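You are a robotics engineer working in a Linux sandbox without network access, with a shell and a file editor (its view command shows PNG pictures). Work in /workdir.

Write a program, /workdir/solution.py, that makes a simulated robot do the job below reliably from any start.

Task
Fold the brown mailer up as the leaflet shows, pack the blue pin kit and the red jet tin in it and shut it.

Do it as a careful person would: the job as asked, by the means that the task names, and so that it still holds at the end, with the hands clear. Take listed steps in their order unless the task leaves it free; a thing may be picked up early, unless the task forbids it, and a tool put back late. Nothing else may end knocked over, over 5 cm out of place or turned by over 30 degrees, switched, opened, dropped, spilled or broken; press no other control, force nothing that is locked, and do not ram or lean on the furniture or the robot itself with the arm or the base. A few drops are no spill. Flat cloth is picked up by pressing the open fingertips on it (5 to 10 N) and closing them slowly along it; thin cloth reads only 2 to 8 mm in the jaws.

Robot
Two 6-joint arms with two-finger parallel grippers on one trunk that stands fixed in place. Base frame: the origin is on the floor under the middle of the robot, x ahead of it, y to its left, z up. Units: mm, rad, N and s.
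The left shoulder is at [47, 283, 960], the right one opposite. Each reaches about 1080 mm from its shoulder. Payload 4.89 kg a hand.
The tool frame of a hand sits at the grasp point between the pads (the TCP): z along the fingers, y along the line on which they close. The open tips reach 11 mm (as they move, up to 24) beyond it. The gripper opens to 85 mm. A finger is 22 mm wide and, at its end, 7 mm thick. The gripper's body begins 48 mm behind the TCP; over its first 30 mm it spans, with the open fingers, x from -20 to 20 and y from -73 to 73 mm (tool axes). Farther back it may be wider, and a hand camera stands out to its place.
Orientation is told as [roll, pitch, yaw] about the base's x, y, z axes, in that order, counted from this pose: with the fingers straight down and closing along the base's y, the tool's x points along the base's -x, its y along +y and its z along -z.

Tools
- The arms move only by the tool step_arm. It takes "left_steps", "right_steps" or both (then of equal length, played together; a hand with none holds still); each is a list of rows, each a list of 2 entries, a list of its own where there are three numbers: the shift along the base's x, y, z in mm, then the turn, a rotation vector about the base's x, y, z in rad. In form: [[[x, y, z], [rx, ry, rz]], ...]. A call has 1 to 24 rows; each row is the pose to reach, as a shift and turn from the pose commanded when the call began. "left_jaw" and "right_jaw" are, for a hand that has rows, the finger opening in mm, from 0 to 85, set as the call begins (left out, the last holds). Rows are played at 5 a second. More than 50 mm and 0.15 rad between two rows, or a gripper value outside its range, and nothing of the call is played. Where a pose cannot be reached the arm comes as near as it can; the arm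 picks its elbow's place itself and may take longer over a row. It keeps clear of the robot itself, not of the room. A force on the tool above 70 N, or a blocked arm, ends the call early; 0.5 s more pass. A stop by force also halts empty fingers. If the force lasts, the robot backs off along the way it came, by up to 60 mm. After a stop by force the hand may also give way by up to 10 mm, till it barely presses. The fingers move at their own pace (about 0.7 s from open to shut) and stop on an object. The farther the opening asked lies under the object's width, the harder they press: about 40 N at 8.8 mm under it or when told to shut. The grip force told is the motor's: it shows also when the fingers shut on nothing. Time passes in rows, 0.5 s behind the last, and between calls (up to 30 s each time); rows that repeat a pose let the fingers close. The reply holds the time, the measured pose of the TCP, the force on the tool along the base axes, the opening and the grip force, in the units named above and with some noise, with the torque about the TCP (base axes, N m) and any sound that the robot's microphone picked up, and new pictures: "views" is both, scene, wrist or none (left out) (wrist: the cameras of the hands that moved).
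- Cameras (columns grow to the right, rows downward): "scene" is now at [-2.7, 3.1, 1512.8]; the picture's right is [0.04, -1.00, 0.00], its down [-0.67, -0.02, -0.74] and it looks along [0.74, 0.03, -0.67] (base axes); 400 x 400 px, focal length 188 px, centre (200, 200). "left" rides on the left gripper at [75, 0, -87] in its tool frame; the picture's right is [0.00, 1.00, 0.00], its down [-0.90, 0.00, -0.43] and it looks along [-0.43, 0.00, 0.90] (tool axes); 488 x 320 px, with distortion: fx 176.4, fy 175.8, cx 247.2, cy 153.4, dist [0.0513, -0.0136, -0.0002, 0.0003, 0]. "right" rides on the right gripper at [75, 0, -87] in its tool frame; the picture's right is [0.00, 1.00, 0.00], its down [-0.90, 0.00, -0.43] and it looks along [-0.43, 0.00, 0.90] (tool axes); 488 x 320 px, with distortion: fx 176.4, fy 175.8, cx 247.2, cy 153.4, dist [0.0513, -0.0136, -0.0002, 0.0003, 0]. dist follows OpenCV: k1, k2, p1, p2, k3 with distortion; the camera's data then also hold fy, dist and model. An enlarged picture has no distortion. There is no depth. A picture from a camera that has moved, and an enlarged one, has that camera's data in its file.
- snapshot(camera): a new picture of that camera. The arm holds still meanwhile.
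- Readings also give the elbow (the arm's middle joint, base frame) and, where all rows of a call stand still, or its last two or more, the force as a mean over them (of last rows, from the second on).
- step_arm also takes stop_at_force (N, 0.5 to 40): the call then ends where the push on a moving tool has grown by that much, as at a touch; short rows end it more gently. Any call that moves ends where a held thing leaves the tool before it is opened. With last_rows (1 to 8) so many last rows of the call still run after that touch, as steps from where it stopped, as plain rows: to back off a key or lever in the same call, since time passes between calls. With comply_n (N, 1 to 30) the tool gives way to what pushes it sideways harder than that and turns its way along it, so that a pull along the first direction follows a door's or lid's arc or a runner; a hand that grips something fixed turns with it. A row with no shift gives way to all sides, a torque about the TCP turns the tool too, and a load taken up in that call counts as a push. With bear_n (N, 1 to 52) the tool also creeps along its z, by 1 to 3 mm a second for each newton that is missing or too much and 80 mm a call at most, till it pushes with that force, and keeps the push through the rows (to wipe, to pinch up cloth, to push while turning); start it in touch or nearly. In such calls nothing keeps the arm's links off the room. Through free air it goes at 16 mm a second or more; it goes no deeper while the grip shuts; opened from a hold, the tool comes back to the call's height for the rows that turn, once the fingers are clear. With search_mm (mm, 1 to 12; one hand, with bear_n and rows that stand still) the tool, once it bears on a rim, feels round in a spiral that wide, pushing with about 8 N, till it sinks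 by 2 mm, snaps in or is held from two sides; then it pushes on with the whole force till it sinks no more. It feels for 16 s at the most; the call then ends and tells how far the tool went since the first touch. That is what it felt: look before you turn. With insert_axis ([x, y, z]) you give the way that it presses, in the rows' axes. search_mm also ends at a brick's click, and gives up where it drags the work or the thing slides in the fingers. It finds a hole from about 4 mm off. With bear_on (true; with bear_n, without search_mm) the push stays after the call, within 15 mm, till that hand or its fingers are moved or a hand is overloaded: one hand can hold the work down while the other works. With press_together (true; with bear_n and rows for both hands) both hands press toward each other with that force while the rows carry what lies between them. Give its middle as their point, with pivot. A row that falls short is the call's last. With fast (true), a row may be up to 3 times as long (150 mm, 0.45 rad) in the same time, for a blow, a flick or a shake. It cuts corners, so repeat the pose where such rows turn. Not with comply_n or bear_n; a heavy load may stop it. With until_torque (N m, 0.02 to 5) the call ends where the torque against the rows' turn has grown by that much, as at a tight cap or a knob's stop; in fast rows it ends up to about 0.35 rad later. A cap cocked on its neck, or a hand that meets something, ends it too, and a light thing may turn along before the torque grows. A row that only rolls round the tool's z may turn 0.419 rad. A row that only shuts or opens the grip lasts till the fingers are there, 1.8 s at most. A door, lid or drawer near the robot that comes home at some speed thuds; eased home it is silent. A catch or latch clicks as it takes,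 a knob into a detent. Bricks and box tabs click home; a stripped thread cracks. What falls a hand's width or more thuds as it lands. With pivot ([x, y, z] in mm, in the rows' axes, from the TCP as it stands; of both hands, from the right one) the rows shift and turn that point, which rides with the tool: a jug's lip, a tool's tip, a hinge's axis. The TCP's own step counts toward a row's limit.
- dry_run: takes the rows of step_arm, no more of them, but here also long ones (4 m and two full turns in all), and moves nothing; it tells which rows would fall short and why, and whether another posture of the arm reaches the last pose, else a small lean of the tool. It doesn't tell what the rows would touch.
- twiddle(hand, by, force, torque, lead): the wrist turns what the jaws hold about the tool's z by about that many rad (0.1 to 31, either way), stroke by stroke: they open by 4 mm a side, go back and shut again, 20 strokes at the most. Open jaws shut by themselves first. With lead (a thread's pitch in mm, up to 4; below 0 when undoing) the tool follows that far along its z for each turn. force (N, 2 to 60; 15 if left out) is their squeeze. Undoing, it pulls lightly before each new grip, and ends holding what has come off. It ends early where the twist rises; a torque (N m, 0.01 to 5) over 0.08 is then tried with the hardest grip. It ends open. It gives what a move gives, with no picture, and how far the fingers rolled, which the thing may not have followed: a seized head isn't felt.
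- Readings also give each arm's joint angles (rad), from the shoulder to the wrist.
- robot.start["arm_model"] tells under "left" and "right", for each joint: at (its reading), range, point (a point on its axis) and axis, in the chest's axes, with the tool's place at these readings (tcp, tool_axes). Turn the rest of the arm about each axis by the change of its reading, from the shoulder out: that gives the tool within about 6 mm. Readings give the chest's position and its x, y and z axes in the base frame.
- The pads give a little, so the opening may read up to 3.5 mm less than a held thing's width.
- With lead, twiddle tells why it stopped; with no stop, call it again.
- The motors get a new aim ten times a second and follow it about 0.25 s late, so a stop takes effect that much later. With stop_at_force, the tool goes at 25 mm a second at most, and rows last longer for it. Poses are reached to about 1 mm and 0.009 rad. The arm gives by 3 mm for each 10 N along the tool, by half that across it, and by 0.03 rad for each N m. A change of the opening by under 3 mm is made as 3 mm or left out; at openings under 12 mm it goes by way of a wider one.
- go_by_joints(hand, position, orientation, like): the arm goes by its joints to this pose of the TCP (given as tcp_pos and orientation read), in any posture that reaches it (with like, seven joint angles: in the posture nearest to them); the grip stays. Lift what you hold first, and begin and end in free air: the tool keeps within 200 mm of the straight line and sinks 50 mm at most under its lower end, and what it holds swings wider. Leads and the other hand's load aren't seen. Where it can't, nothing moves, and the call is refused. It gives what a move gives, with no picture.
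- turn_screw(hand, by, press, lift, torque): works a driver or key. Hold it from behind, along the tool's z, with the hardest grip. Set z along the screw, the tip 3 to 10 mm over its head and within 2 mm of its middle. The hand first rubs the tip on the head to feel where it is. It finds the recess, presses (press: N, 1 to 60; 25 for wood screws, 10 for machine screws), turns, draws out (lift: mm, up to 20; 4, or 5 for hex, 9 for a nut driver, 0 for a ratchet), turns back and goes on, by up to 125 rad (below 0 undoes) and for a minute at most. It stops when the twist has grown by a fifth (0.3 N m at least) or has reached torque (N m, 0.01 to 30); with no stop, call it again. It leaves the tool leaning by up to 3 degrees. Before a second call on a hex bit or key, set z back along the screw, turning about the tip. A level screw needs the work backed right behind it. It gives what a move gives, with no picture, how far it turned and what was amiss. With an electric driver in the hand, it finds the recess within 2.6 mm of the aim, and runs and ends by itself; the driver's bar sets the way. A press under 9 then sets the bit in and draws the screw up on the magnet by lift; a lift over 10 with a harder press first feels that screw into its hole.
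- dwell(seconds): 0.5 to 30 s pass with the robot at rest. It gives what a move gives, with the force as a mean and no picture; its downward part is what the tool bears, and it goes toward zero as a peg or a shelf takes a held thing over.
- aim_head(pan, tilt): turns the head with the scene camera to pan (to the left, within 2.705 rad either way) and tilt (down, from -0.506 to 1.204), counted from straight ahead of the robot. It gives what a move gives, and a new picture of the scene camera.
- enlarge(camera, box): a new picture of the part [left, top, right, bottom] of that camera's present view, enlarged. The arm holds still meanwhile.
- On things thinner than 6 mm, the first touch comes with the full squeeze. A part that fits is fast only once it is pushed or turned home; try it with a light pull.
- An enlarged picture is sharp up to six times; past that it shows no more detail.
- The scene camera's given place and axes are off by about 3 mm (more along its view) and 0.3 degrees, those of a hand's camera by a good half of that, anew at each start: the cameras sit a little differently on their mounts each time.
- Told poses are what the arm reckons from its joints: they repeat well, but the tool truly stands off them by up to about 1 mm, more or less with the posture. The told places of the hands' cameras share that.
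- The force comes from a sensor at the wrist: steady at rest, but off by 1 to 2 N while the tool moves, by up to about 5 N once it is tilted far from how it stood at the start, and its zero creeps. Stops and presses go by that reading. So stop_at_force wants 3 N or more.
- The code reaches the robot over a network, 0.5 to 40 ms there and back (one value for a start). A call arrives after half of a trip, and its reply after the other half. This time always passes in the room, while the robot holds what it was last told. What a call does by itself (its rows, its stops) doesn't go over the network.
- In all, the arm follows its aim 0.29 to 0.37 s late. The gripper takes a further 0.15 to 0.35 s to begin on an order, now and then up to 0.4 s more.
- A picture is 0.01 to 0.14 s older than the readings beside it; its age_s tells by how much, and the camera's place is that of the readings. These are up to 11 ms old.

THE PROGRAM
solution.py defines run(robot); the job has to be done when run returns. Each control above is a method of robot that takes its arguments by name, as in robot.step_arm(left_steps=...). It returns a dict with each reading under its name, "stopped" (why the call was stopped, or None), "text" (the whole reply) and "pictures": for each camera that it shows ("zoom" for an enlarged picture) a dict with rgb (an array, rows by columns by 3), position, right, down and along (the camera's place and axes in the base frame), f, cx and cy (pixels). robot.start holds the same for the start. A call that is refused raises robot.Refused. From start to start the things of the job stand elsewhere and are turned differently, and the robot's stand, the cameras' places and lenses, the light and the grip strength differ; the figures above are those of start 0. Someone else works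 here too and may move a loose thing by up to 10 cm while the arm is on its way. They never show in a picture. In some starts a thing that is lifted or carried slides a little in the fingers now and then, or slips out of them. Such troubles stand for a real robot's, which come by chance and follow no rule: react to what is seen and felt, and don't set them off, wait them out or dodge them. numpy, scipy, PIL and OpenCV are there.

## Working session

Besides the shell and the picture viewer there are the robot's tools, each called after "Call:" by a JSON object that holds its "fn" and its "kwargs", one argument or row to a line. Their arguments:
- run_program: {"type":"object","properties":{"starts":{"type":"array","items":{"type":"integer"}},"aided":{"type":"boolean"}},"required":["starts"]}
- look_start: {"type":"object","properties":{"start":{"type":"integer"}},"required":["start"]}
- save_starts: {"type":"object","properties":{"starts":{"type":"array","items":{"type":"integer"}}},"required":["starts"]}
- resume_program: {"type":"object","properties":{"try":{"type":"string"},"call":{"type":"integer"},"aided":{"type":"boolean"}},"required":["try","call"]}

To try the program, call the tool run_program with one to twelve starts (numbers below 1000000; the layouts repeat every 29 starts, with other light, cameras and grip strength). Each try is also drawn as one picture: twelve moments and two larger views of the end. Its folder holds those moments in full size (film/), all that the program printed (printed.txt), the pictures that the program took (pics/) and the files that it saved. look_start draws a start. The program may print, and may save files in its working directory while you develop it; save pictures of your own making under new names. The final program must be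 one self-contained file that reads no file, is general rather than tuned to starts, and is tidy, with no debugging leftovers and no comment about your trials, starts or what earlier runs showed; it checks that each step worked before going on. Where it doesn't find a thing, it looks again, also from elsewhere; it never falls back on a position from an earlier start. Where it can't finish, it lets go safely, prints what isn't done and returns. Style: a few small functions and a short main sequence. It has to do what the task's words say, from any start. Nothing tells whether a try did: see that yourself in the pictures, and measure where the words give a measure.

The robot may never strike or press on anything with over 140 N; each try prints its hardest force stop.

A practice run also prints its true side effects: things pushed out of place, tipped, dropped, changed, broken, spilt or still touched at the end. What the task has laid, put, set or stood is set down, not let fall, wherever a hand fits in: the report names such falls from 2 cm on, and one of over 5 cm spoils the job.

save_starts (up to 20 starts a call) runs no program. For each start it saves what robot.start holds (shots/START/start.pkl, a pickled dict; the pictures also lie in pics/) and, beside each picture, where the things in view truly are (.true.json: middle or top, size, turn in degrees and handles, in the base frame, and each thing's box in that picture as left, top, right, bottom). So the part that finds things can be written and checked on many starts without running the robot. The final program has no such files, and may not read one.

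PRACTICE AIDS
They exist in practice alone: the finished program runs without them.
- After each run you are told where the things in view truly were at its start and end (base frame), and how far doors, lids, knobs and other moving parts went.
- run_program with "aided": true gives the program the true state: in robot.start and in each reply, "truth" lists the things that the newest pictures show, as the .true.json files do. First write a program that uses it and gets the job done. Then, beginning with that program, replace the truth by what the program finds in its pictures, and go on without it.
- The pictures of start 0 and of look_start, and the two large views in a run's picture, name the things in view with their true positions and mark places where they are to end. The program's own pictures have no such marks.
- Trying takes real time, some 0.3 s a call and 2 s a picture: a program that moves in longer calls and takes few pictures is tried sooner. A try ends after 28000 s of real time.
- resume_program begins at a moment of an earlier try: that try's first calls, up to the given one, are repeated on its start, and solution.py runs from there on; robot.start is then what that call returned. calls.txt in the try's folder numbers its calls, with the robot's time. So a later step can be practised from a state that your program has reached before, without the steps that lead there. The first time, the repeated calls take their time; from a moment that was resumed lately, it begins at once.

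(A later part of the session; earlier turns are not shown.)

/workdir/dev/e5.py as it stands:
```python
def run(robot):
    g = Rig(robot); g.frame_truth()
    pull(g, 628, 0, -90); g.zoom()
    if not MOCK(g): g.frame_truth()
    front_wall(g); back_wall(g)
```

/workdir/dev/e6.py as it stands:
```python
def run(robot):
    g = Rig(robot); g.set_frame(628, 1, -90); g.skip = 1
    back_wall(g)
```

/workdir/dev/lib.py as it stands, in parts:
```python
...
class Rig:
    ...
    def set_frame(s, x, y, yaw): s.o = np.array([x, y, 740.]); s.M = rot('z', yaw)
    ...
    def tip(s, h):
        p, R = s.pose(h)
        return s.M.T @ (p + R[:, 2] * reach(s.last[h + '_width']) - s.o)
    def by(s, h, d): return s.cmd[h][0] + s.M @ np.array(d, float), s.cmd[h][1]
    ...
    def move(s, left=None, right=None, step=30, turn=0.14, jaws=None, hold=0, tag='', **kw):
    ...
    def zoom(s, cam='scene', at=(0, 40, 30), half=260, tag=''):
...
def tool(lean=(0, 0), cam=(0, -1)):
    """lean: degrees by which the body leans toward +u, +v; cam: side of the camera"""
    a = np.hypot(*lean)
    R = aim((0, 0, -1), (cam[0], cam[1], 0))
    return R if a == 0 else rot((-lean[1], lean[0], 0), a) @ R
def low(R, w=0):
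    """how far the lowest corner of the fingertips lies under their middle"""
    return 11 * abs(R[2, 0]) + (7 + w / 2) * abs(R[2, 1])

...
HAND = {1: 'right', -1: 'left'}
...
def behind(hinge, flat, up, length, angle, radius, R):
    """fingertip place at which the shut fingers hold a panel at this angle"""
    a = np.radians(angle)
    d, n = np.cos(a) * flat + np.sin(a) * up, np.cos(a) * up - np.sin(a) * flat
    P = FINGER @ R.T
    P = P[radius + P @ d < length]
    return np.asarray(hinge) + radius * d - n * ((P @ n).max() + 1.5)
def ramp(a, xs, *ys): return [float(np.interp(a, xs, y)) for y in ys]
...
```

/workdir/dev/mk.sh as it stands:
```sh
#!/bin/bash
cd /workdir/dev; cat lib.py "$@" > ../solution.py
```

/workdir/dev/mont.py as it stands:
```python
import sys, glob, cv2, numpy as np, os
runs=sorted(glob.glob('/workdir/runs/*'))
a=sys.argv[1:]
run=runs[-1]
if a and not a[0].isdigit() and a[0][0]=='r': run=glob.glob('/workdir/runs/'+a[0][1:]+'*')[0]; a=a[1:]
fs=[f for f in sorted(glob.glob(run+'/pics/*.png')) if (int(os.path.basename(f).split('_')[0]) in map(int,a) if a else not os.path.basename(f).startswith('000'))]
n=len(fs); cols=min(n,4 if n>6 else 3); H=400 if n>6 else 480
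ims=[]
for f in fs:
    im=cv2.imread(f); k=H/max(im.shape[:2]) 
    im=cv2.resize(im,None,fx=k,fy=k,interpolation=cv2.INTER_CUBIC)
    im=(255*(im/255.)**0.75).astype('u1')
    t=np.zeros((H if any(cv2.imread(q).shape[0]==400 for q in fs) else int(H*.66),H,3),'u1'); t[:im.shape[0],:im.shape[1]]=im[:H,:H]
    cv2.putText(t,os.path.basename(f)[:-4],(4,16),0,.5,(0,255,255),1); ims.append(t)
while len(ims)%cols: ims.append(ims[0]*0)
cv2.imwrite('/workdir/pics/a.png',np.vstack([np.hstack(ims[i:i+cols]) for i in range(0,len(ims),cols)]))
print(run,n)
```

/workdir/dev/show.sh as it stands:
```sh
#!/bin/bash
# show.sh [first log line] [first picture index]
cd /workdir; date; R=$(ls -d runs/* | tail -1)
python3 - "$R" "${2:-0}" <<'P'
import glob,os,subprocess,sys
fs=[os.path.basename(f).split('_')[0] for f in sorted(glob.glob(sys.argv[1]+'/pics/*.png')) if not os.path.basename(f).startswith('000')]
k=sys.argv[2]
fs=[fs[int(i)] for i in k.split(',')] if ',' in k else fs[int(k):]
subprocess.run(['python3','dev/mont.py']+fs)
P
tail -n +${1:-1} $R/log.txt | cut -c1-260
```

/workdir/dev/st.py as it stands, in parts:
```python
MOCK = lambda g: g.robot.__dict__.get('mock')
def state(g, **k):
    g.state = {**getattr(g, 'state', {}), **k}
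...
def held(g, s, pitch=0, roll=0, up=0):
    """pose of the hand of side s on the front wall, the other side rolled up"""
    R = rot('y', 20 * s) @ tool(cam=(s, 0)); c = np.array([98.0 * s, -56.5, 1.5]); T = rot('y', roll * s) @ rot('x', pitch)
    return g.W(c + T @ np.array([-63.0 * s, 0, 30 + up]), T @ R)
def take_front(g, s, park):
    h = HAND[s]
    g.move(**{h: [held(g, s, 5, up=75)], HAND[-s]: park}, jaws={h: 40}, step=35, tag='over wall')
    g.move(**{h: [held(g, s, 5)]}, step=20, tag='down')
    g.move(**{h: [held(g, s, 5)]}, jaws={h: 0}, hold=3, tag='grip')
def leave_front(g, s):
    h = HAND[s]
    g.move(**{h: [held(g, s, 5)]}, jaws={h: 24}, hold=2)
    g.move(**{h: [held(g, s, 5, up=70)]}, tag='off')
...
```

```bash
cd /workdir; dev/show.sh 1 -8
```

```text
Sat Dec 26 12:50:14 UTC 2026
/workdir/runs/015_start2 8
1 tip t56 l[-44.6,-63.5,47.7] w3 F[2.0,-0.5,7.1] rF[1.9,-1.0,0.8] 
3 PIC  fw=78 low=2 lwt=6 ([-4.0,0.0,25.0],-90.0,9)
4 under lid t57 lF[2.3,-0.2,6.5] r[67.8,243.2,7.8] w0 F[1.9,-0.5,0.7] 
5 level t60 l[-35.0,-58.9,33.8] w3 F[-3.1,-0.1,5.1] rF[3.1,-0.6,0.6] 
6  t62 l[-35.0,-58.9,33.8] w24 F[-1.0,-0.2,0.7] rF[2.0,-0.4,0.6] 
7 off t63 l[-35.4,-66.0,100.2] w24 F[-1.0,-0.8,1.1] rF[2.1,-0.4,0.7] 
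8 to pin t67 l[45.4,-19.5,15.7] w0 F[0.3,-0.2,1.6] rF[1.8,-0.4,1.2] 
9 touch t69 l[45.5,-19.3,5.4] w0 F[0.3,-0.0,2.6] rF[2.1,-0.6,1.2]  stopped in row 8 (left hand): 
10 pinned t70 l[45.6,-19.3,4.5] w0 F[-2.0,-4.0,20.5] rF[1.7,-0.4,1.0] 
11 lid up t74 lF[-2.1,-3.3,20.4] r[68.4,159.7,156.8] w0 F[1.5,-0.9,0.8] 
12 PIC  fw=84 ([-5.0,1.0,1.0],-85.0,0)
13 lid up t76 lF[-1.6,-3.0,20.4] r[67.4,48.8,187.8] w0 F[2.0,-1.0,1.1] 
14 PIC  fw=84 ([-5.0,1.0,1.0],-85.0,0)
15 slide t79 lF[-1.7,-3.7,20.8] r[74.5,63.7,52.5] w0 F[2.9,0.3,1.7] 
16 PIC  fw=84 ([-5.0,2.0,1.0],-85.0,0)
17 over t81 lF[-1.6,-3.0,20.5] r[74.5,47.2,49.5] w0 F[2.8,0.1,1.6] 
18 PIC  fw=84 ([-5.0,2.0,1.0],-85.0,0)
19 over t82 lF[-1.3,-2.9,20.5] r[75.1,30.4,42.2] w0 F[3.5,-0.3,1.6] 
20 PIC  fw=84 ([-5.0,2.0,1.0],-85.0,0)
21 over t84 lF[-1.4,-3.0,20.2] r[75.1,19.6,31.7] w0 F[2.7,0.1,1.4] 
22 PIC  fw=84 ([-5.0,2.0,1.0],-85.0,0)
24 release t103 lF[-1.6,-2.2,20.1] r[189.8,99.5,90.1] w0 F[2.4,-0.0,1.5] 
25 PIC free fw=84 ([-5.0,2.0,1.0],-85.0,0)
```

View /workdir/pics/a.png

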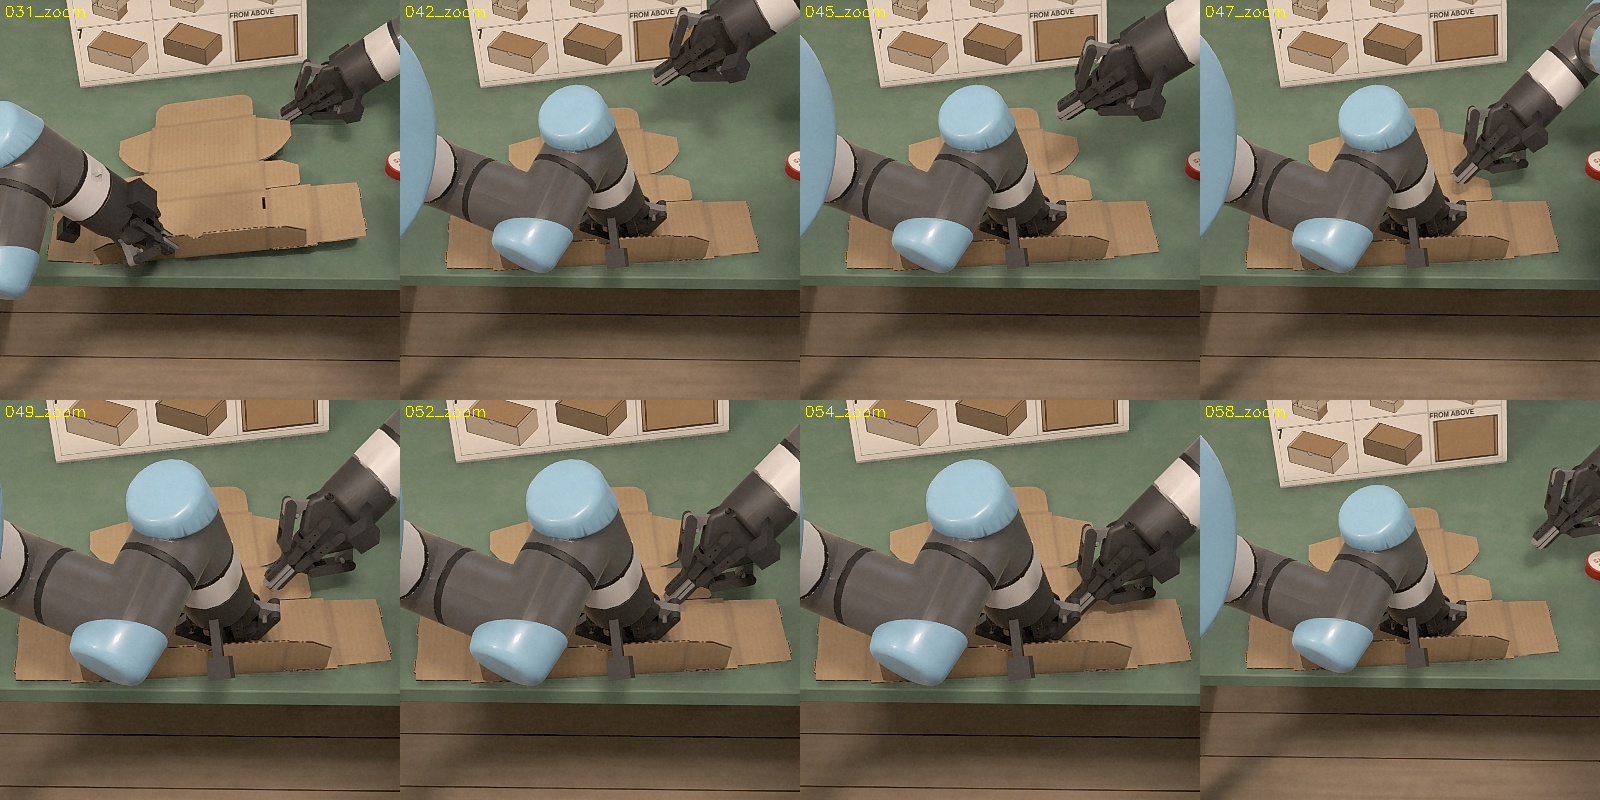

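```bash
cd /workdir/dev; python3 - <<'E'
s=open('st.py').read()
i=s.index('def leave_front')
s=s[:i]+'''def leave_front(g, s, pitch=5):
    h = HAND[s]
    g.move(**{h: [held(g, s, pitch)]}, jaws={h: 24}, hold=2)
    g.move(**{h: [held(g, s, pitch, up=70)]}, tag='off')
def pinned(g, u, v, R, force): return g.W((u, v, 2 + low(R) - force / 3), R)
def back_wall(g):
    W = g.W; RS = tool((72, 0)); RB = tool((45, 25)); H = np.array([75, 56.5, 1.5])
    def lift(a):
        an = np.radians(a); d, n = np.array([0, np.cos(an), np.sin(an)]), np.array([0, -np.sin(an), np.cos(an)])
        return W(H + (-13, 0, 0) + ramp(a, [16, 60], [196, 184])[0] * d - n * 14, tool((ramp(a, [20, 60], [72, 50])[0], 0)))
    def push(a, r): return W(behind(H, V, Z, 63 if r < 63 else 230, a, r, RB), RB)
    if not getattr(g, 'skip', 0): take_front(g, -1, [W((125, 248, 110), RS), W((125, 248, 55), RS)])
    else: g.move(right=[W((125, 248, 60), tool((50, 0))), W((125, 248, 55), RS)])
    for a in (30, 38, 46):
        g.move(left=[held(g, -1, a)], step=4, turn=0.06, hold=1, tag='tip'); g.zoom(half=300)
    g.move(right=[W((105, 248, 42), RS), lift(16)], step=15, tag='under lid')
    g.move(left=[held(g, -1, -4)], step=4, turn=0.06, tag='level'); g.zoom(half=300)
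    leave_front(g, -1, -4); g.zoom(half=300)
    RP = tool((-15, -13))
    g.move(left=[W((40, -15, 95), RP), W((45, -17, 25), RP)], jaws={'left': 0}, tag='to pin')
    g.move(left=[pinned(g, 45, -19, RP, 22)], step=3, hold=1, tag='pinned'); state(g, bw=None)
    g.move(right=[lift(a) for a in range(20, 61, 4)], tag='lid up'); g.zoom(half=300)
    g.move(right=[lift(a) for a in range(64, 97, 4)], tag='lid up'); g.zoom(half=300)
    g.move(right=[push(96, 170), push(96, 50)], step=15, tag='slide'); g.zoom(half=300)
    for a0 in (100, 120, 135):
        g.move(right=[push(a, 47) for a in range(a0, a0 + 16, 5)], hold=1, tag='over'); g.zoom(half=250)
    g.robot.dwell(seconds=15); g.n += 1
    g.move(right=[push(a, 47) for a in range(140, 79, -10)] + [W((110, 85, 40), RB), W((190, 100, 90), RB)], tag='release'); g.zoom(half=300, tag='free')
'''
open('st.py','w').write(s)
E
./mk.sh st.py e5.py; python3 mock.py 2; ./mk.sh st.py e6.py
```

```text
8 pinned | table=0 left link
15 grip | card=-0 left link fw row1
16 tip | card=-1 left link fw row3
20 level | card=-1 left link fw row7
21  | card=4 left link fw row1
24 pinned | card=4 left link fw row9
```

Call:
{"fn": "resume_program", "kwargs": {
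  "try": "runs/014_start2",
  "call": 20,
  "aided": true
}}

```text
start 2: the program ran to its end; ended at 107 s after 31 calls; force stops 0; side effects: spares box is still touched; picture: runs/016_start2/film.png
truly, at the start (base frame, mm): brown mailer middle [708.0, 0.0, 741.0], turned -85.0 degrees; blue pin kit middle [789.0, 340.0, 749.0], turned -41.0 degrees; brown mailer inside top [712.0, 0.0, 743.0], turned -85.0 degrees; red jet tin middle [772.0, -315.0, 749.0], turned 118.0 degrees; brown mailer left inner wall middle [692.0, 199.0, 741.0], turned to 0.0 degrees (shut 90.0, open 0.0); brown mailer left wall top middle [695.0, 164.0, 741.0], turned to 0.0 degrees (shut 90.0, open 0.0); brown mailer left outer wall middle [698.0, 130.0, 741.0], turned to -0.0 degrees (shut 90.0, open 0.0); brown mailer left front ear middle [612.0, 113.0, 741.0], turned to -0.0 degrees (shut 90.0, open 0.0); brown mailer left back ear middle [785.0, 127.0, 741.0], turned to 0.0 degrees (shut 90.0, open 0.0); brown mailer left lid wing middle [874.0, 124.0, 741.0], turned to 0.0 degrees (shut 90.0, open 0.0); brown mailer right front ear middle [632.0, -127.0, 741.0], turned to -0.0 degrees (shut 90.0, open 0.0); brown mailer right inner wall middle [725.0, -198.0, 741.0], turned to 0.0 degrees (shut 90.0, open 0.0); brown mailer right wall top middle [722.0, -164.0, 741.0], turned to 0.0 degrees (shut 90.0, open 0.0); brown mailer right outer wall middle [719.0, -129.0, 741.0], turned to -0.0 degrees (shut 90.0, open 0.0); brown mailer front wall middle [621.0, -7.0, 741.0], turned to 0.0 degrees (shut 90.0, open 0.0); brown mailer back wall middle [796.0, 7.0, 741.0], turned to -0.0 degrees (shut 90.0, open 0.0)
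truly, at the end (base frame, mm): brown mailer middle [628.0, -3.0, 741.0], turned -91.0 degrees; blue pin kit middle [789.0, 340.0, 749.0], turned -41.0 degrees; brown mailer inside top [632.0, -3.0, 743.0], turned -91.0 degrees; red jet tin middle [772.0, -315.0, 749.0], turned 118.0 degrees; brown mailer front wall middle [568.0, -2.0, 773.0], turned to 83.8 degrees (shut 90.0, open 0.0); brown mailer right front ear middle [566.0, -122.0, 771.0], turned to -0.8 degrees (shut 90.0, open 0.0); brown mailer right outer wall middle [626.0, -133.0, 742.0], turned to 0.0 degrees (shut 90.0, open 0.0); brown mailer back wall middle [716.0, -4.0, 742.0], turned to -0.0 degrees (shut 90.0, open 0.0); brown mailer right back ear middle [713.0, -123.0, 742.0], turned to 0.0 degrees (shut 90.0, open 0.0); brown mailer right wall top middle [626.0, -167.0, 742.0], turned to -0.0 degrees (shut 90.0, open 0.0); brown mailer right lid wing middle [801.0, -115.0, 742.0], turned to 0.0 degrees (shut 90.0, open 0.0); brown mailer right inner wall middle [626.0, -202.0, 742.0], turned to 0.0 degrees (shut 90.0, open 0.0); brown mailer left front ear middle [569.0, 118.0, 771.0], turned to -0.8 degrees (shut 90.0, open 0.0); brown mailer left outer wall middle [629.0, 127.0, 742.0], turned to 0.0 degrees (shut 90.0, open 0.0); brown mailer left back ear middle [716.0, 116.0, 742.0], turned to 0.0 degrees (shut 90.0, open 0.0); brown mailer lid middle [802.0, -5.0, 742.0], turned to 0.0 degrees (shut 90.0, open 0.0)
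truly, parts that move: brown mailer left inner wall turns from 90 (shut) to 0 (open) degrees: 0 at the start, 0 to 0 on the way, 0 at the end; brown mailer left wall top turns from 90 (shut) to 0 (open) degrees: 0 at the start, 0 to 0 on the way, -0 at the end; brown mailer left outer wall turns from 90 (shut) to 0 (open) degrees: -0 at the start, -0 to 0.1 on the way, 0 at the end; brown mailer left front ear turns from 90 (shut) to 0 (open) degrees: -0 at the start, -0.8 to -0 on the way, -0.8 at the end; brown mailer left back ear turns from 90 (shut) to 0 (open) degrees: 0 at the start, 0 to 0.1 on the way, 0 at the end; brown mailer left lid wing turns from 90 (shut) to 0 (open) degrees: 0 at the start, 0 to 0 on the way, 0 at the end; brown mailer right front ear turns from 90 (shut) to 0 (open) degrees: -0 at the start, -0.8 to -0 on the way, -0.8 at the end; brown mailer right inner wall turns from 90 (shut) to 0 (open) degrees: 0 at the start, 0 to 0 on the way, 0 at the end
```

```bash
cd /workdir; dev/show.sh 1 -12
```

```text
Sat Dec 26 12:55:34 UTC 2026
/workdir/runs/016_start2 12
1  t55 lF[-0.5,-0.5,1.4] r[124.2,248.5,54.6] w0 F[2.9,-0.8,1.0] 
2 tip t57 l[-35.2,-72.1,27.5] w3 F[-0.1,-1.7,4.5] rF[3.2,-1.0,0.8] 
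4 PIC  fw=60 ([2.0,-1.0,2.0],-90.0,0)
5 tip t59 l[-34.8,-75.0,25.1] w3 F[-0.2,-1.0,1.8] rF[3.1,-0.9,1.0] 
6 PIC  fw=52 ([3.0,-1.0,2.0],-90.0,0)
7 tip t60 l[-35.1,-79.0,22.3] w3 F[-0.7,0.2,2.2] rF[3.0,-0.9,1.0] 
8 PIC  fw=46 ([3.0,-1.0,3.0],-90.0,2)
9 under lid t62 lF[0.4,-0.0,2.3] r[61.5,249.3,41.8] w0 F[3.3,-1.8,1.2] 
10 level t66 l[-34.3,-55.2,31.9] w3 F[0.9,0.4,2.7] rF[3.2,-1.6,1.3] 
11 PIC  fw=94 ([4.0,-1.0,2.0],-91.0,0)
12  t67 l[-34.5,-55.3,31.0] w24 F[-0.2,-0.1,0.4] rF[3.2,-1.7,1.3] 
13 off t69 l[-34.8,-50.1,100.5] w24 F[-0.4,-0.8,-0.1] rF[3.2,-1.5,1.3] 
14 PIC  fw=84 ([3.0,-0.0,2.0],-91.0,0)
15 to pin t72 l[45.3,-17.7,24.3] w0 F[-0.6,-0.1,1.2] rF[3.1,-1.6,1.0] 
16 pinned t75 l[45.4,-19.3,4.4] w0 F[-2.4,-2.4,13.6] rF[3.3,-1.4,1.1] 
17 lid up t78 lF[-1.5,-2.2,13.4] r[61.8,160.6,153.7] w0 F[2.0,-1.0,0.0] 
18 PIC  fw=84 ([3.0,-0.0,1.0],-91.0,0)
19 lid up t80 lF[-2.1,-2.1,13.1] r[61.9,51.7,185.6] w0 F[2.3,-0.3,0.4] 
20 PIC  fw=84 ([3.0,-0.0,1.0],-91.0,0)
21 slide t83 lF[-1.9,-2.1,13.4] r[74.3,63.9,52.9] w0 F[3.2,-0.1,1.4] 
22 PIC  fw=84 ([3.0,-0.0,1.0],-91.0,0)
23 over t85 lF[-1.6,-1.9,13.8] r[74.6,47.6,49.5] w0 F[3.2,0.1,1.3] 
24 PIC  fw=84 ([3.0,-0.0,1.0],-91.0,0)
25 over t87 lF[-1.9,-1.9,13.7] r[74.7,30.0,42.2] w0 F[3.1,-0.4,1.3] 
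26 PIC  fw=84 ([3.0,-0.0,1.0],-91.0,0)
27 over t88 lF[-1.7,-1.9,13.3] r[74.8,20.2,31.9] w0 F[3.3,-0.2,1.6] 
28 PIC  fw=84 ([3.0,-0.0,1.0],-91.0,0)
30 release t107 lF[-2.1,-1.5,13.7] r[189.4,100.4,89.9] w0 F[3.1,-0.1,0.6] 
31 PIC free fw=84 ([4.0,-0.0,1.0],-91.0,0)
```

View /workdir/pics/a.png

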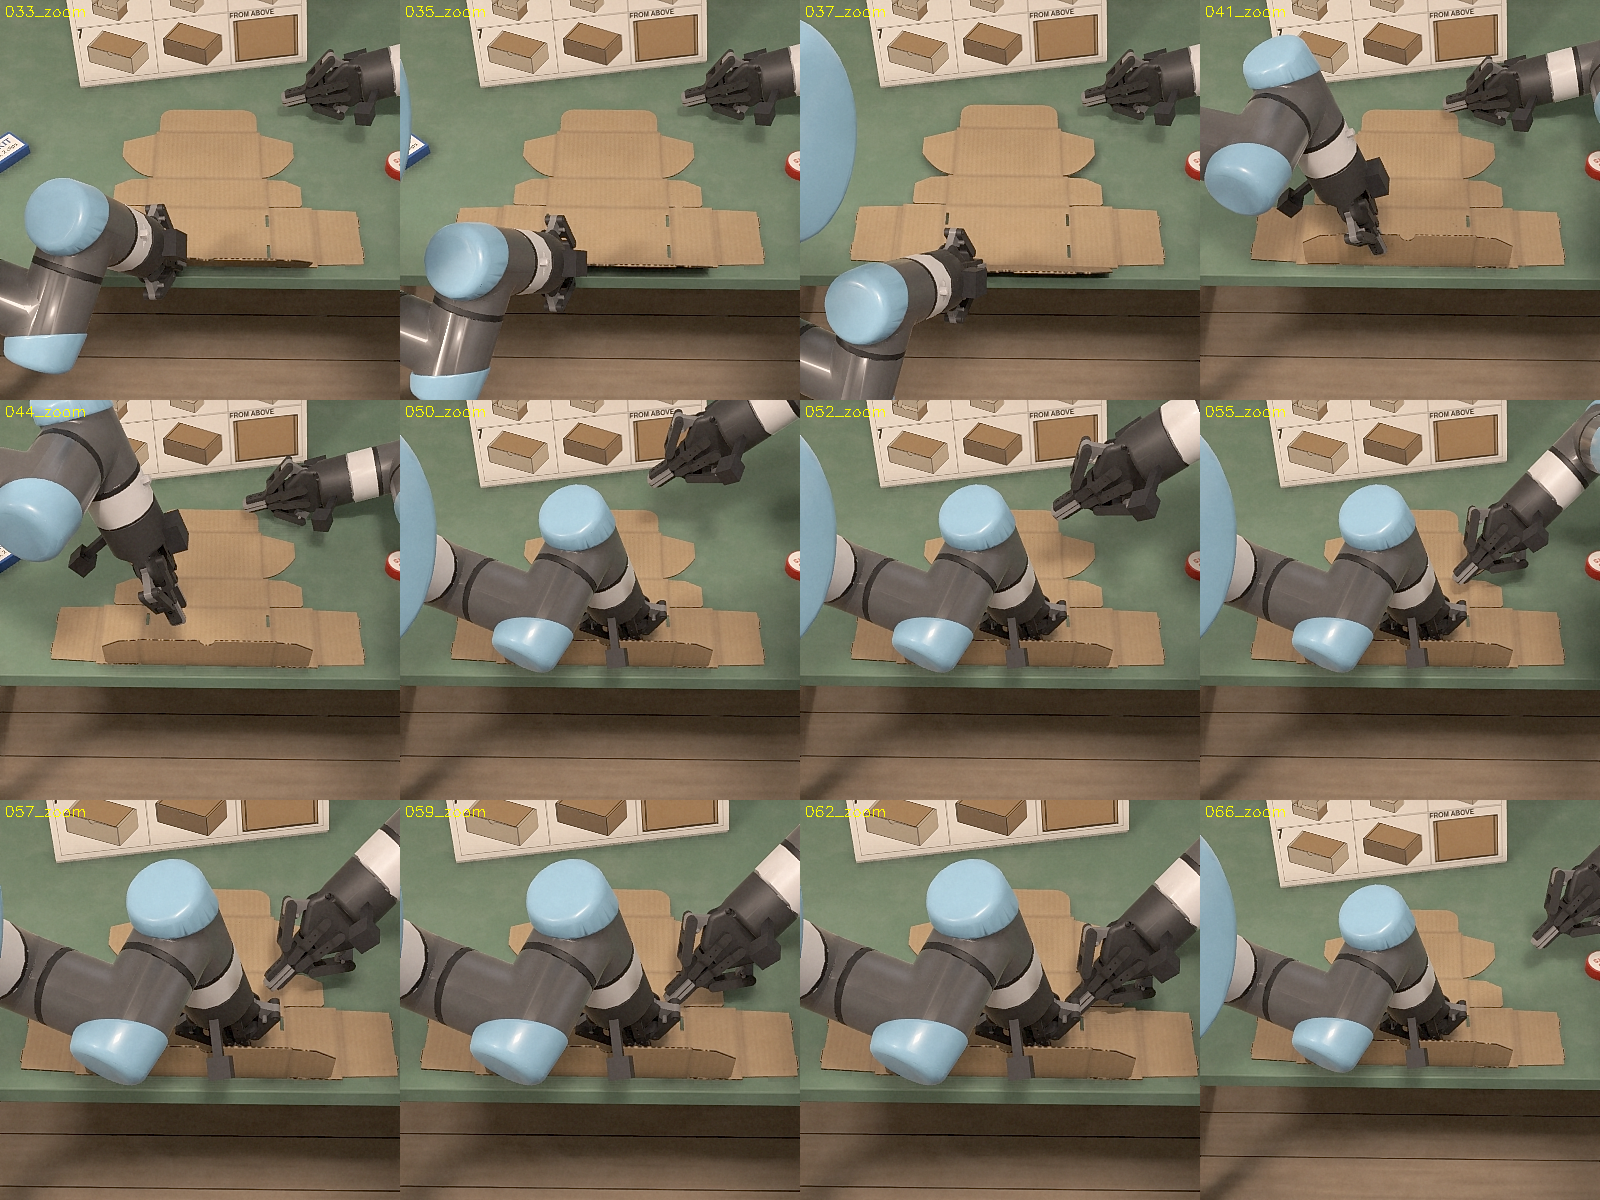

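```bash
cd /workdir/dev; sed -i 's/for a in (30, 38, 46):/for a in (64,):/; s/2 + low(R) - force \/ 3/1 + low(R) - force * 0.45/' st.py; ./mk.sh st.py e5.py; python3 mock.py 2; ./mk.sh st.py e6.py
```

```text
8 pinned | table=0 left link
15 grip | card=-0 left link fw row1
16 tip | card=-1 left link fw row1
18 level | card=-1 left link fw row13
19  | card=4 left link fw row1
22 pinned | card=2 left body fw row9
```

Call:
{"fn": "resume_program", "kwargs": {
  "try": "runs/014_start2",
  "call": 20,
  "aided": true
}}

```text
start 2: the program ran to its end; ended at 108 s after 27 calls; force stops 0; side effects: spares box is still touched; picture: runs/017_start2/film.png
truly, at the start (base frame, mm): brown mailer middle [708.0, 0.0, 741.0], turned -85.0 degrees; blue pin kit middle [789.0, 340.0, 749.0], turned -41.0 degrees; brown mailer inside top [712.0, 0.0, 743.0], turned -85.0 degrees; red jet tin middle [772.0, -315.0, 749.0], turned 118.0 degrees; brown mailer left inner wall middle [692.0, 199.0, 741.0], turned to 0.0 degrees (shut 90.0, open 0.0); brown mailer left wall top middle [695.0, 164.0, 741.0], turned to 0.0 degrees (shut 90.0, open 0.0); brown mailer left outer wall middle [698.0, 130.0, 741.0], turned to -0.0 degrees (shut 90.0, open 0.0); brown mailer left front ear middle [612.0, 113.0, 741.0], turned to -0.0 degrees (shut 90.0, open 0.0); brown mailer left back ear middle [785.0, 127.0, 741.0], turned to 0.0 degrees (shut 90.0, open 0.0); brown mailer left lid wing middle [874.0, 124.0, 741.0], turned to 0.0 degrees (shut 90.0, open 0.0); brown mailer right front ear middle [632.0, -127.0, 741.0], turned to -0.0 degrees (shut 90.0, open 0.0); brown mailer right inner wall middle [725.0, -198.0, 741.0], turned to 0.0 degrees (shut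 90.0, open 0.0); brown mailer right wall top middle [722.0, -164.0, 741.0], turned to 0.0 degrees (shut 90.0, open 0.0); brown mailer right outer wall middle [719.0, -129.0, 741.0], turned to -0.0 degrees (shut 90.0, open 0.0); brown mailer front wall middle [621.0, -7.0, 741.0], turned to 0.0 degrees (shut 90.0, open 0.0); brown mailer back wall middle [796.0, 7.0, 741.0], turned to -0.0 degrees (shut 90.0, open 0.0)
truly, at the end (base frame, mm): brown mailer middle [631.0, 0.0, 741.0], turned -90.0 degrees; brown mailer inside top [635.0, 0.0, 743.0], turned -90.0 degrees; red jet tin middle [772.0, -315.0, 749.0], turned 118.0 degrees; brown mailer front wall middle [569.0, 0.0, 772.0], turned to 80.8 degrees (shut 90.0, open 0.0); brown mailer right front ear middle [568.0, -119.0, 771.0], turned to -1.3 degrees (shut 90.0, open 0.0); brown mailer right lid wing middle [732.0, -111.0, 847.0], turned to 0.9 degrees (shut 90.0, open 0.0); brown mailer back wall middle [693.0, 0.0, 773.0], turned to 79.3 degrees (shut 90.0, open 0.0); brown mailer right outer wall middle [630.0, -130.0, 742.0], turned to 0.1 degrees (shut 90.0, open 0.0); brown mailer right back ear middle [694.0, -120.0, 771.0], turned to -4.3 degrees (shut 90.0, open 0.0); brown mailer right wall top middle [629.0, -165.0, 742.0], turned to -0.1 degrees (shut 90.0, open 0.0); brown mailer right inner wall middle [629.0, -199.0, 742.0], turned to -0.0 degrees (shut 90.0, open 0.0); brown mailer lid middle [732.0, -1.0, 847.0], turned to -26.9 degrees (shut 90.0, open 0.0); brown mailer left front ear middle [569.0, 120.0, 771.0], turned to -1.4 degrees (shut 90.0, open 0.0); brown mailer left outer wall middle [631.0, 130.0, 742.0], turned to 0.0 degrees (shut 90.0, open 0.0); brown mailer left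 back ear middle [695.0, 120.0, 771.0], turned to -4.3 degrees (shut 90.0, open 0.0); brown mailer left wall top middle [632.0, 165.0, 742.0], turned to 0.0 degrees (shut 90.0, open 0.0)
truly, parts that move: brown mailer left inner wall turns from 90 (shut) to 0 (open) degrees: 0 at the start, 0 to 0.1 on the way, 0.1 at the end; brown mailer left wall top turns from 90 (shut) to 0 (open) degrees: 0 at the start, 0 to 0.1 on the way, 0 at the end; brown mailer left outer wall turns from 90 (shut) to 0 (open) degrees: -0 at the start, -0 to 2.1 on the way, 0 at the end; brown mailer left front ear turns from 90 (shut) to 0 (open) degrees: -0 at the start, -1.5 to -0 on the way, -1.4 at the end; brown mailer left back ear turns from 90 (shut) to 0 (open) degrees: 0 at the start, -4.3 to 0.1 on the way, -4.3 at the end; brown mailer left lid wing turns from 90 (shut) to 0 (open) degrees: 0 at the start, 0 to 0.1 on the way, 0.1 at the end; brown mailer right front ear turns from 90 (shut) to 0 (open) degrees: -0 at the start, -1.4 to -0 on the way, -1.3 at the end; brown mailer right inner wall turns from 90 (shut) to 0 (open) degrees: 0 at the start, 0 to 0 on the way, -0 at the end
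```

```bash
cd /workdir; dev/show.sh 1 -10,-9,-8,-7,-6,-5,-2,-1
```

```text
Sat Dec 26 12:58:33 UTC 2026
/workdir/runs/017_start2 8
1  t55 lF[-0.5,-0.5,1.4] r[124.2,248.5,54.6] w0 F[2.9,-0.8,1.0] 
2 tip t59 l[-34.9,-83.7,14.6] w3 F[0.5,1.0,4.9] rF[3.1,-1.0,0.9] 
4 PIC  fw=43 ([3.0,-3.0,18.0],-90.0,17)
5 under lid t61 lF[1.3,0.9,5.2] r[61.8,249.4,42.2] w0 F[2.9,-1.5,0.2] 
6 level t66 l[-34.9,-55.0,32.0] w3 F[0.3,0.6,2.9] rF[3.0,-1.1,-0.2] 
7 PIC  bw=2 fw=103 low=2 l=2 ([3.0,-1.0,11.0],-90.0,9)
8  t67 l[-35.0,-55.0,30.9] w24 F[-0.1,-0.5,0.2] rF[3.0,-0.9,0.1] 
9 off t68 l[-35.3,-50.3,101.2] w24 F[-0.2,-1.1,-0.7] rF[2.9,-1.1,0.3] 
10 PIC  bw=2 fw=81 l=2 ([1.0,5.0,11.0],-90.0,10)
11 to pin t72 l[44.9,-17.6,24.9] w0 F[0.2,0.4,1.4] rF[3.1,-1.3,0.1] 
12 pinned t75 l[45.0,-17.7,4.4] w0 F[-1.9,0.9,20.8] rF[3.0,-1.4,-1.0] 
13 lid up t78 lF[-3.0,0.7,20.8] r[61.7,160.9,154.0] w0 F[2.4,-0.1,0.4] 
14 PIC  bw=57 fw=81 l=10 ([-1.0,4.0,1.0],-89.0,0)
15 lid up t80 lF[-3.1,0.6,21.0] r[61.5,51.9,185.9] w0 F[2.2,0.9,0.7] 
16 PIC  bw=92 fw=81 l=9 ([-1.0,4.0,1.0],-89.0,0)
17 slide t83 lF[-2.9,0.1,21.4] r[74.8,64.8,53.2] w0 F[2.9,2.3,3.7] 
18 PIC  bw=101 fw=81 ([-1.0,4.0,1.0],-89.0,0)
19 over t85 lF[-2.9,-2.0,21.9] r[75.0,50.2,49.5] w0 F[4.3,7.3,0.8] 
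20 PIC  bw=115 fw=81 l=-7 ([0.0,4.0,1.0],-89.0,0)
21 over t87 lF[-3.4,-7.3,22.1] r[76.0,35.2,43.8] w0 F[5.1,13.0,3.7] 
22 PIC  bw=129 fw=81 l=-30 ([0.0,3.0,1.0],-90.0,0)
23 over t88 lF[-3.4,-8.9,22.5] r[76.1,25.8,36.2] w0 F[5.0,16.3,8.9] 
24 PIC  bw=141 fw=81 l=-49 rbe=-12 ([1.0,2.0,1.0],-90.0,0)
26 release t108 lF[-3.2,-8.6,23.7] r[189.2,100.4,89.4] w0 F[3.0,-0.4,1.1] 
27 PIC free bw=79 fw=81 lbe=-4 l=-27 rbe=-4 ([1.0,3.0,1.0],-90.0,0)
```

View /workdir/pics/a.png

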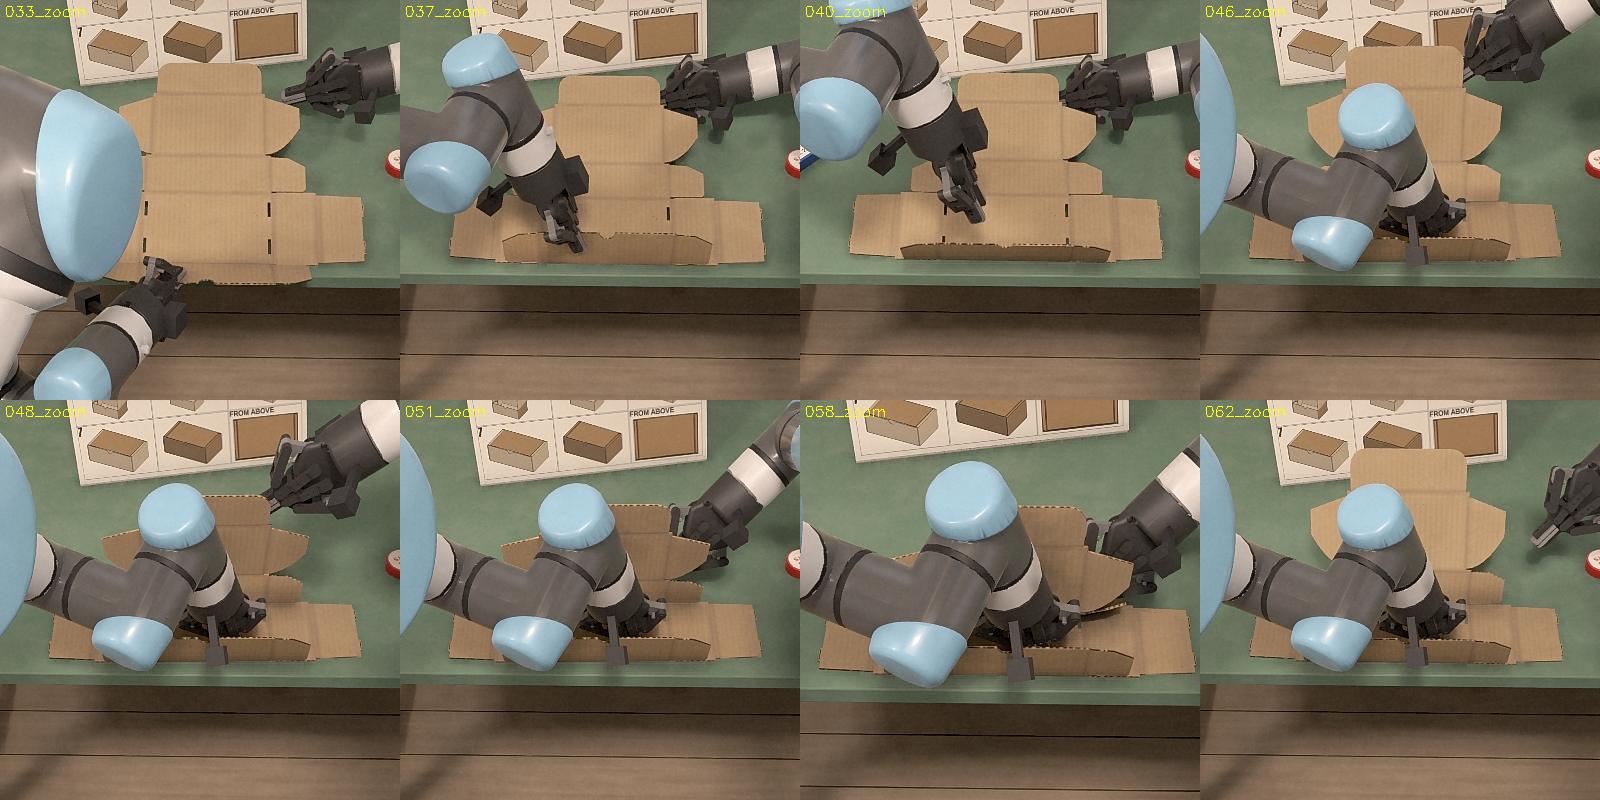

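```bash
cd /workdir/dev; cat >> st.py <<'E'
def ears(g, s):
    W = g.W; h, o = HAND[s], HAND[-s]; RP = tool((-25 * s, -5)); R = tool((52 * s, 0))
    def at(e, a): return W(behind((95 * s, 60 * e, 22), s * U, -e * V, 52, a, ramp(a, [0, 80], [41, 35])[0], R), R)
    out = lambda v, z: W((175 * s, v, z), R)
    g.move(**{o: [g.by(o, (0, 0, 20)), W((-35 * s, 0, 90), RP), W((-35 * s, 0, 16), RP)], h: [out(0, 110)]}, jaws={h: 0, o: 0}, tag='to pin')
    g.move(**{o: [pinned(g, -35 * s, 0, RP, 20)]}, step=4, hold=1, tag='pinned')
    for e, n in ((-1, 'fe'), (1, 'be')):
        g.move(**{h: [out(85 * e, 80), out(85 * e, 30), at(e, -18)]}, tag='to ear'); state(g, **{h[0] + n: None})
        g.move(**{h: [at(e, a) for a in range(0, 91, 10)]}, tag='ear'); g.zoom(half=200)
        g.move(**{h: [at(e, a) for a in range(100, 161, 10)]}, hold=1, tag='ear over'); g.zoom(half=200)
        g.robot.dwell(seconds=5); g.n += 1
        g.move(**{h: [at(e, a) for a in range(145, 59, -15)] + [out(20 * e, 40), out(20 * e, 80)]}, tag='ear back'); state(g, **{h[0] + n: 82})
    g.zoom(half=200, tag='ears')
E
sed -i "s/g.zoom(half=300, tag='free')$/g.zoom(half=300, tag='free'); state(g, bw=79, l=-27, fw=81)/" st.py
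cat > e6.py <<'E'
def run(robot):
    g = Rig(robot); g.set_frame(631, 0, -90); state(g, bw=79, l=-27, fw=81)
    if MOCK(g): g.move(left=[g.W((45, -18, 5), tool((-15, -13)))], right=[g.W((190, 100, 90), tool((45, 25)))], jaws=dict(left=0, right=0))
    ears(g, 1); ears(g, -1)
E
./mk.sh st.py e6.py; python3 mock.py 2; tail -3 ../runs/017_start2/calls.txt
```

```text
3 pinned | table=5 left link
12 to pin | card=1 right link rfe row15
13 pinned | table=5 right link; card=-1 right link rfe row3
45 103.8 s dwell
46 108.0 s step_arm
47 108.0 s enlarge
```

```bash
cd /workdir/dev; python3 - <<'E'
s=open('st.py').read()
s=s.replace("RP = tool((-25 * s, -5)); R = tool((52 * s, 0))","RP = tool((-10 * s, -5)); R = tool((52 * s, 0))")
s=s.replace("W((-35 * s, 0, 90), RP), W((-35 * s, 0, 16), RP)]","W((-15 * s, 0, 110), RP), W((-15 * s, 0, 16), RP)]").replace("pinned(g, -35 * s, 0, RP, 20)","pinned(g, -15 * s, 0, RP, 20)").replace("out(20 * e, 80)]","out(20 * e, 100)]")
s=s.replace("    g.move(**{o: [g.by(o, (0, 0, 20)), W((-15","    g.move(**{h: [g.by(h, (0, 0, 110 - g.tip(h)[2])), out(0, 110)], o: [g.by(o, (0, 0, 110 - g.tip(o)[2]))]})\n    g.move(**{o: [W((-15")
open('st.py','w').write(s)
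E
./mk.sh st.py e6.py; python3 mock.py 2
```

```text
(no output)
```

Call:
{"fn": "resume_program", "kwargs": {
  "try": "runs/017_start2",
  "call": 47,
  "aided": true
}}

```text
start 2: the program ran to its end; ended at 186 s after 37 calls; force stops 0; side effects: spares box is still touched; picture: runs/018_start2/film.png
truly, at the start (base frame, mm): brown mailer middle [708.0, 0.0, 741.0], turned -85.0 degrees; blue pin kit middle [789.0, 340.0, 749.0], turned -41.0 degrees; brown mailer inside top [712.0, 0.0, 743.0], turned -85.0 degrees; red jet tin middle [772.0, -315.0, 749.0], turned 118.0 degrees; brown mailer left inner wall middle [692.0, 199.0, 741.0], turned to 0.0 degrees (shut 90.0, open 0.0); brown mailer left wall top middle [695.0, 164.0, 741.0], turned to 0.0 degrees (shut 90.0, open 0.0); brown mailer left outer wall middle [698.0, 130.0, 741.0], turned to -0.0 degrees (shut 90.0, open 0.0); brown mailer left front ear middle [612.0, 113.0, 741.0], turned to -0.0 degrees (shut 90.0, open 0.0); brown mailer left back ear middle [785.0, 127.0, 741.0], turned to 0.0 degrees (shut 90.0, open 0.0); brown mailer left lid wing middle [874.0, 124.0, 741.0], turned to 0.0 degrees (shut 90.0, open 0.0); brown mailer right front ear middle [632.0, -127.0, 741.0], turned to -0.0 degrees (shut 90.0, open 0.0); brown mailer right inner wall middle [725.0, -198.0, 741.0], turned to 0.0 degrees (shut 90.0, open 0.0); brown mailer right wall top middle [722.0, -164.0, 741.0], turned to 0.0 degrees (shut 90.0, open 0.0); brown mailer right outer wall middle [719.0, -129.0, 741.0], turned to -0.0 degrees (shut 90.0, open 0.0); brown mailer front wall middle [621.0, -7.0, 741.0], turned to 0.0 degrees (shut 90.0, open 0.0); brown mailer back wall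 middle [796.0, 7.0, 741.0], turned to -0.0 degrees (shut 90.0, open 0.0)
truly, at the end (base frame, mm): brown mailer middle [632.0, 0.0, 741.0], turned -90.0 degrees; blue pin kit middle [789.0, 340.0, 749.0], turned -41.0 degrees; brown mailer inside top [636.0, 0.0, 743.0], turned -90.0 degrees; brown mailer front wall middle [568.0, 0.0, 772.0], turned to 76.8 degrees (shut 90.0, open 0.0); brown mailer back wall middle [698.0, 0.0, 772.0], turned to 73.2 degrees (shut 90.0, open 0.0); brown mailer right front ear middle [592.0, -94.0, 777.0], turned to 90.3 degrees (shut 90.0, open 0.0); brown mailer right back ear middle [673.0, -96.0, 778.0], turned to 89.0 degrees (shut 90.0, open 0.0); brown mailer left inner wall middle [633.0, 199.0, 742.0], turned to 0.0 degrees (shut 90.0, open 0.0); brown mailer left wall top middle [633.0, 165.0, 742.0], turned to -0.0 degrees (shut 90.0, open 0.0); brown mailer right outer wall middle [631.0, -130.0, 742.0], turned to 0.1 degrees (shut 90.0, open 0.0); brown mailer left front ear middle [594.0, 94.0, 777.0], turned to 93.8 degrees (shut 90.0, open 0.0); brown mailer left back ear middle [674.0, 94.0, 778.0], turned to 91.5 degrees (shut 90.0, open 0.0); brown mailer left outer wall middle [633.0, 130.0, 742.0], turned to 0.0 degrees (shut 90.0, open 0.0); brown mailer left lid wing middle [746.0, 109.0, 842.0], turned to 0.0 degrees (shut 90.0, open 0.0); brown mailer lid middle [745.0, -1.0, 842.0], turned to -26.9 degrees (shut 90.0, open 0.0); brown mailer right wall top middle [631.0, -165.0, 742.0], turned to -0.1 degrees (shut 90.0, open 0.0)
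truly, parts that move: brown mailer left inner wall turns from 90 (shut) to 0 (open) degrees: 0 at the start, 0 to 0.1 on the way, 0 at the end; brown mailer left wall top turns from 90 (shut) to 0 (open) degrees: 0 at the start, 0 to 0 on the way, -0 at the end; brown mailer left outer wall turns from 90 (shut) to 0 (open) degrees: -0 at the start, -0 to 2.1 on the way, 0 at the end; brown mailer left front ear turns from 90 (shut) to 0 (open) degrees: -0 at the start, -1.5 to 160.2 on the way, 93.8 at the end; brown mailer left back ear turns from 90 (shut) to 0 (open) degrees: 0 at the start, -4.3 to 156.4 on the way, 91.5 at the end; brown mailer left lid wing turns from 90 (shut) to 0 (open) degrees: 0 at the start, 0 to 0.1 on the way, 0 at the end; brown mailer right front ear turns from 90 (shut) to 0 (open) degrees: -0 at the start, -1.4 to 154.5 on the way, 90.3 at the end; brown mailer right inner wall turns from 90 (shut) to 0 (open) degrees: 0 at the start, 0 to 0 on the way, -0 at the end
```

```bash
cd /workdir; dev/show.sh 1 -10,-9,-8,-7,-6,-4,-2,-1
```

```text
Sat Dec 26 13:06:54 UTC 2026
/workdir/runs/018_start2 8
1  t110 l[44.6,-22.4,100.2] w0 F[-0.0,-0.8,0.8] r[175.2,0.2,109.8] w0 F[1.2,-0.6,1.0]  
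2 to pin t112 l[-15.2,1.1,6.1] w0 F[0.4,-0.6,1.0] r[175.1,0.5,109.8] w0 F[1.6,-0.6,0.7]  
3 pinned t114 l[-15.0,1.4,2.5] w0 F[-4.6,-9.0,39.9] rF[1.5,-0.5,0.7] 
4 to ear t117 lF[-4.3,-9.5,39.5] r[128.6,-88.5,22.8] w0 F[1.7,-0.4,0.6] 
5 ear t119 lF[-4.1,-9.5,39.6] r[100.6,-25.5,21.9] w0 F[2.6,-1.8,0.8] 
7 PIC  bw=79 fw=88 lbe=-4 l=-27 rbe=-4 rfe=87 ([0.0,0.0,1.0],-90.0,0)
8 ear over t122 lF[-4.1,-9.0,39.3] r[66.5,-35.4,22.3] w0 F[3.0,-0.1,0.7] 
9 PIC  bw=79 fw=74 lbe=-4 l=-27 rbe=-4 rfe=154 ([0.0,0.0,1.0],-90.0,0)
11 ear back t130 lF[-3.9,-8.2,39.2] r[174.4,-20.3,100.1] w0 F[1.6,-1.1,0.3] 
12 to ear t132 lF[-3.5,-8.3,39.1] r[128.8,88.0,22.6] w0 F[2.0,-1.1,0.5] 
13 ear t135 lF[-3.7,-8.2,39.1] r[101.0,25.3,22.3] w0 F[2.5,-0.7,0.5] 
14 PIC  bw=88 fw=74 lbe=-4 l=-27 rbe=87 rfe=90 ([0.0,0.0,1.0],-90.0,0)
15 ear over t137 lF[-3.5,-7.7,39.2] r[66.4,35.2,22.5] w0 F[2.7,-1.0,1.1] 
16 PIC  bw=72 fw=74 lbe=-4 l=-27 rbe=152 rfe=90 ([0.0,0.0,1.0],-90.0,0)
18 ear back t146 lF[-3.2,-7.0,38.9] r[174.8,19.8,100.1] w0 F[2.0,-0.9,0.4] 
19 PIC ears bw=72 fw=74 lbe=-4 l=-27 rbe=89 rfe=90 ([0.0,1.0,1.0],-90.0,0)
20  t149 l[-174.9,1.0,100.8] w0 F[1.0,-1.0,1.3] r[174.7,19.6,110.3] w0 F[1.2,-1.2,-0.1]  
21 to pin t152 l[-175.0,1.0,100.7] w0 F[0.2,-0.4,1.6] r[15.1,-0.1,16.5] w0 F[0.4,0.1,-0.1]  
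22 pinned t154 lF[0.3,-0.4,1.3] r[15.2,-0.1,3.5] w0 F[2.2,-4.0,20.5] 
23 to ear t156 l[-129.1,-87.6,12.5] w0 F[-0.3,-0.6,2.2] rF[1.7,-4.0,20.6] 
24 ear t159 l[-101.2,-24.2,13.0] w0 F[-2.0,-1.0,1.7] rF[2.1,-3.7,21.0] 
25 PIC  bw=72 fw=83 lbe=-4 lfe=87 l=-27 rbe=89 rfe=90 ([0.0,1.0,1.0],-90.0,0)
26 ear over t161 l[-67.0,-34.7,12.3] w0 F[-1.7,-0.7,1.9] rF[2.0,-3.6,20.5] 
27 PIC  bw=72 fw=77 lbe=-4 lfe=160 l=-27 rbe=89 rfe=90 ([0.0,1.0,1.0],-90.0,0)
29 ear back t170 l[-175.3,-20.2,89.7] w0 F[-0.2,-1.3,1.4] rF[1.8,-3.3,20.2] 
30 to ear t172 l[-128.9,89.3,12.7] w0 F[-0.7,-0.5,1.8] rF[1.7,-3.3,20.2] 
31 ear t174 l[-101.0,25.5,12.8] w0 F[-1.1,-0.8,1.2] rF[2.0,-3.4,20.7] 
32 PIC  bw=80 fw=77 lbe=87 lfe=94 l=-27 rbe=89 rfe=90 ([0.0,1.0,1.0],-90.0,0)
33 ear over t177 l[-67.1,36.1,12.7] w0 F[-1.6,-1.3,1.1] rF[1.7,-3.2,20.3] 
34 PIC  bw=73 fw=77 lbe=156 lfe=94 l=-27 rbe=89 rfe=90 ([0.0,1.0,1.0],-90.0,0)
36 ear back t186 l[-175.0,21.6,89.9] w0 F[-0.3,-0.2,2.1] rF[1.5,-3.0,20.6] 
37 PIC ears bw=73 fw=77 lbe=92 lfe=94 l=-27 rbe=89 rfe=90 ([0.0,1.0,1.0],-90.0,0)
```

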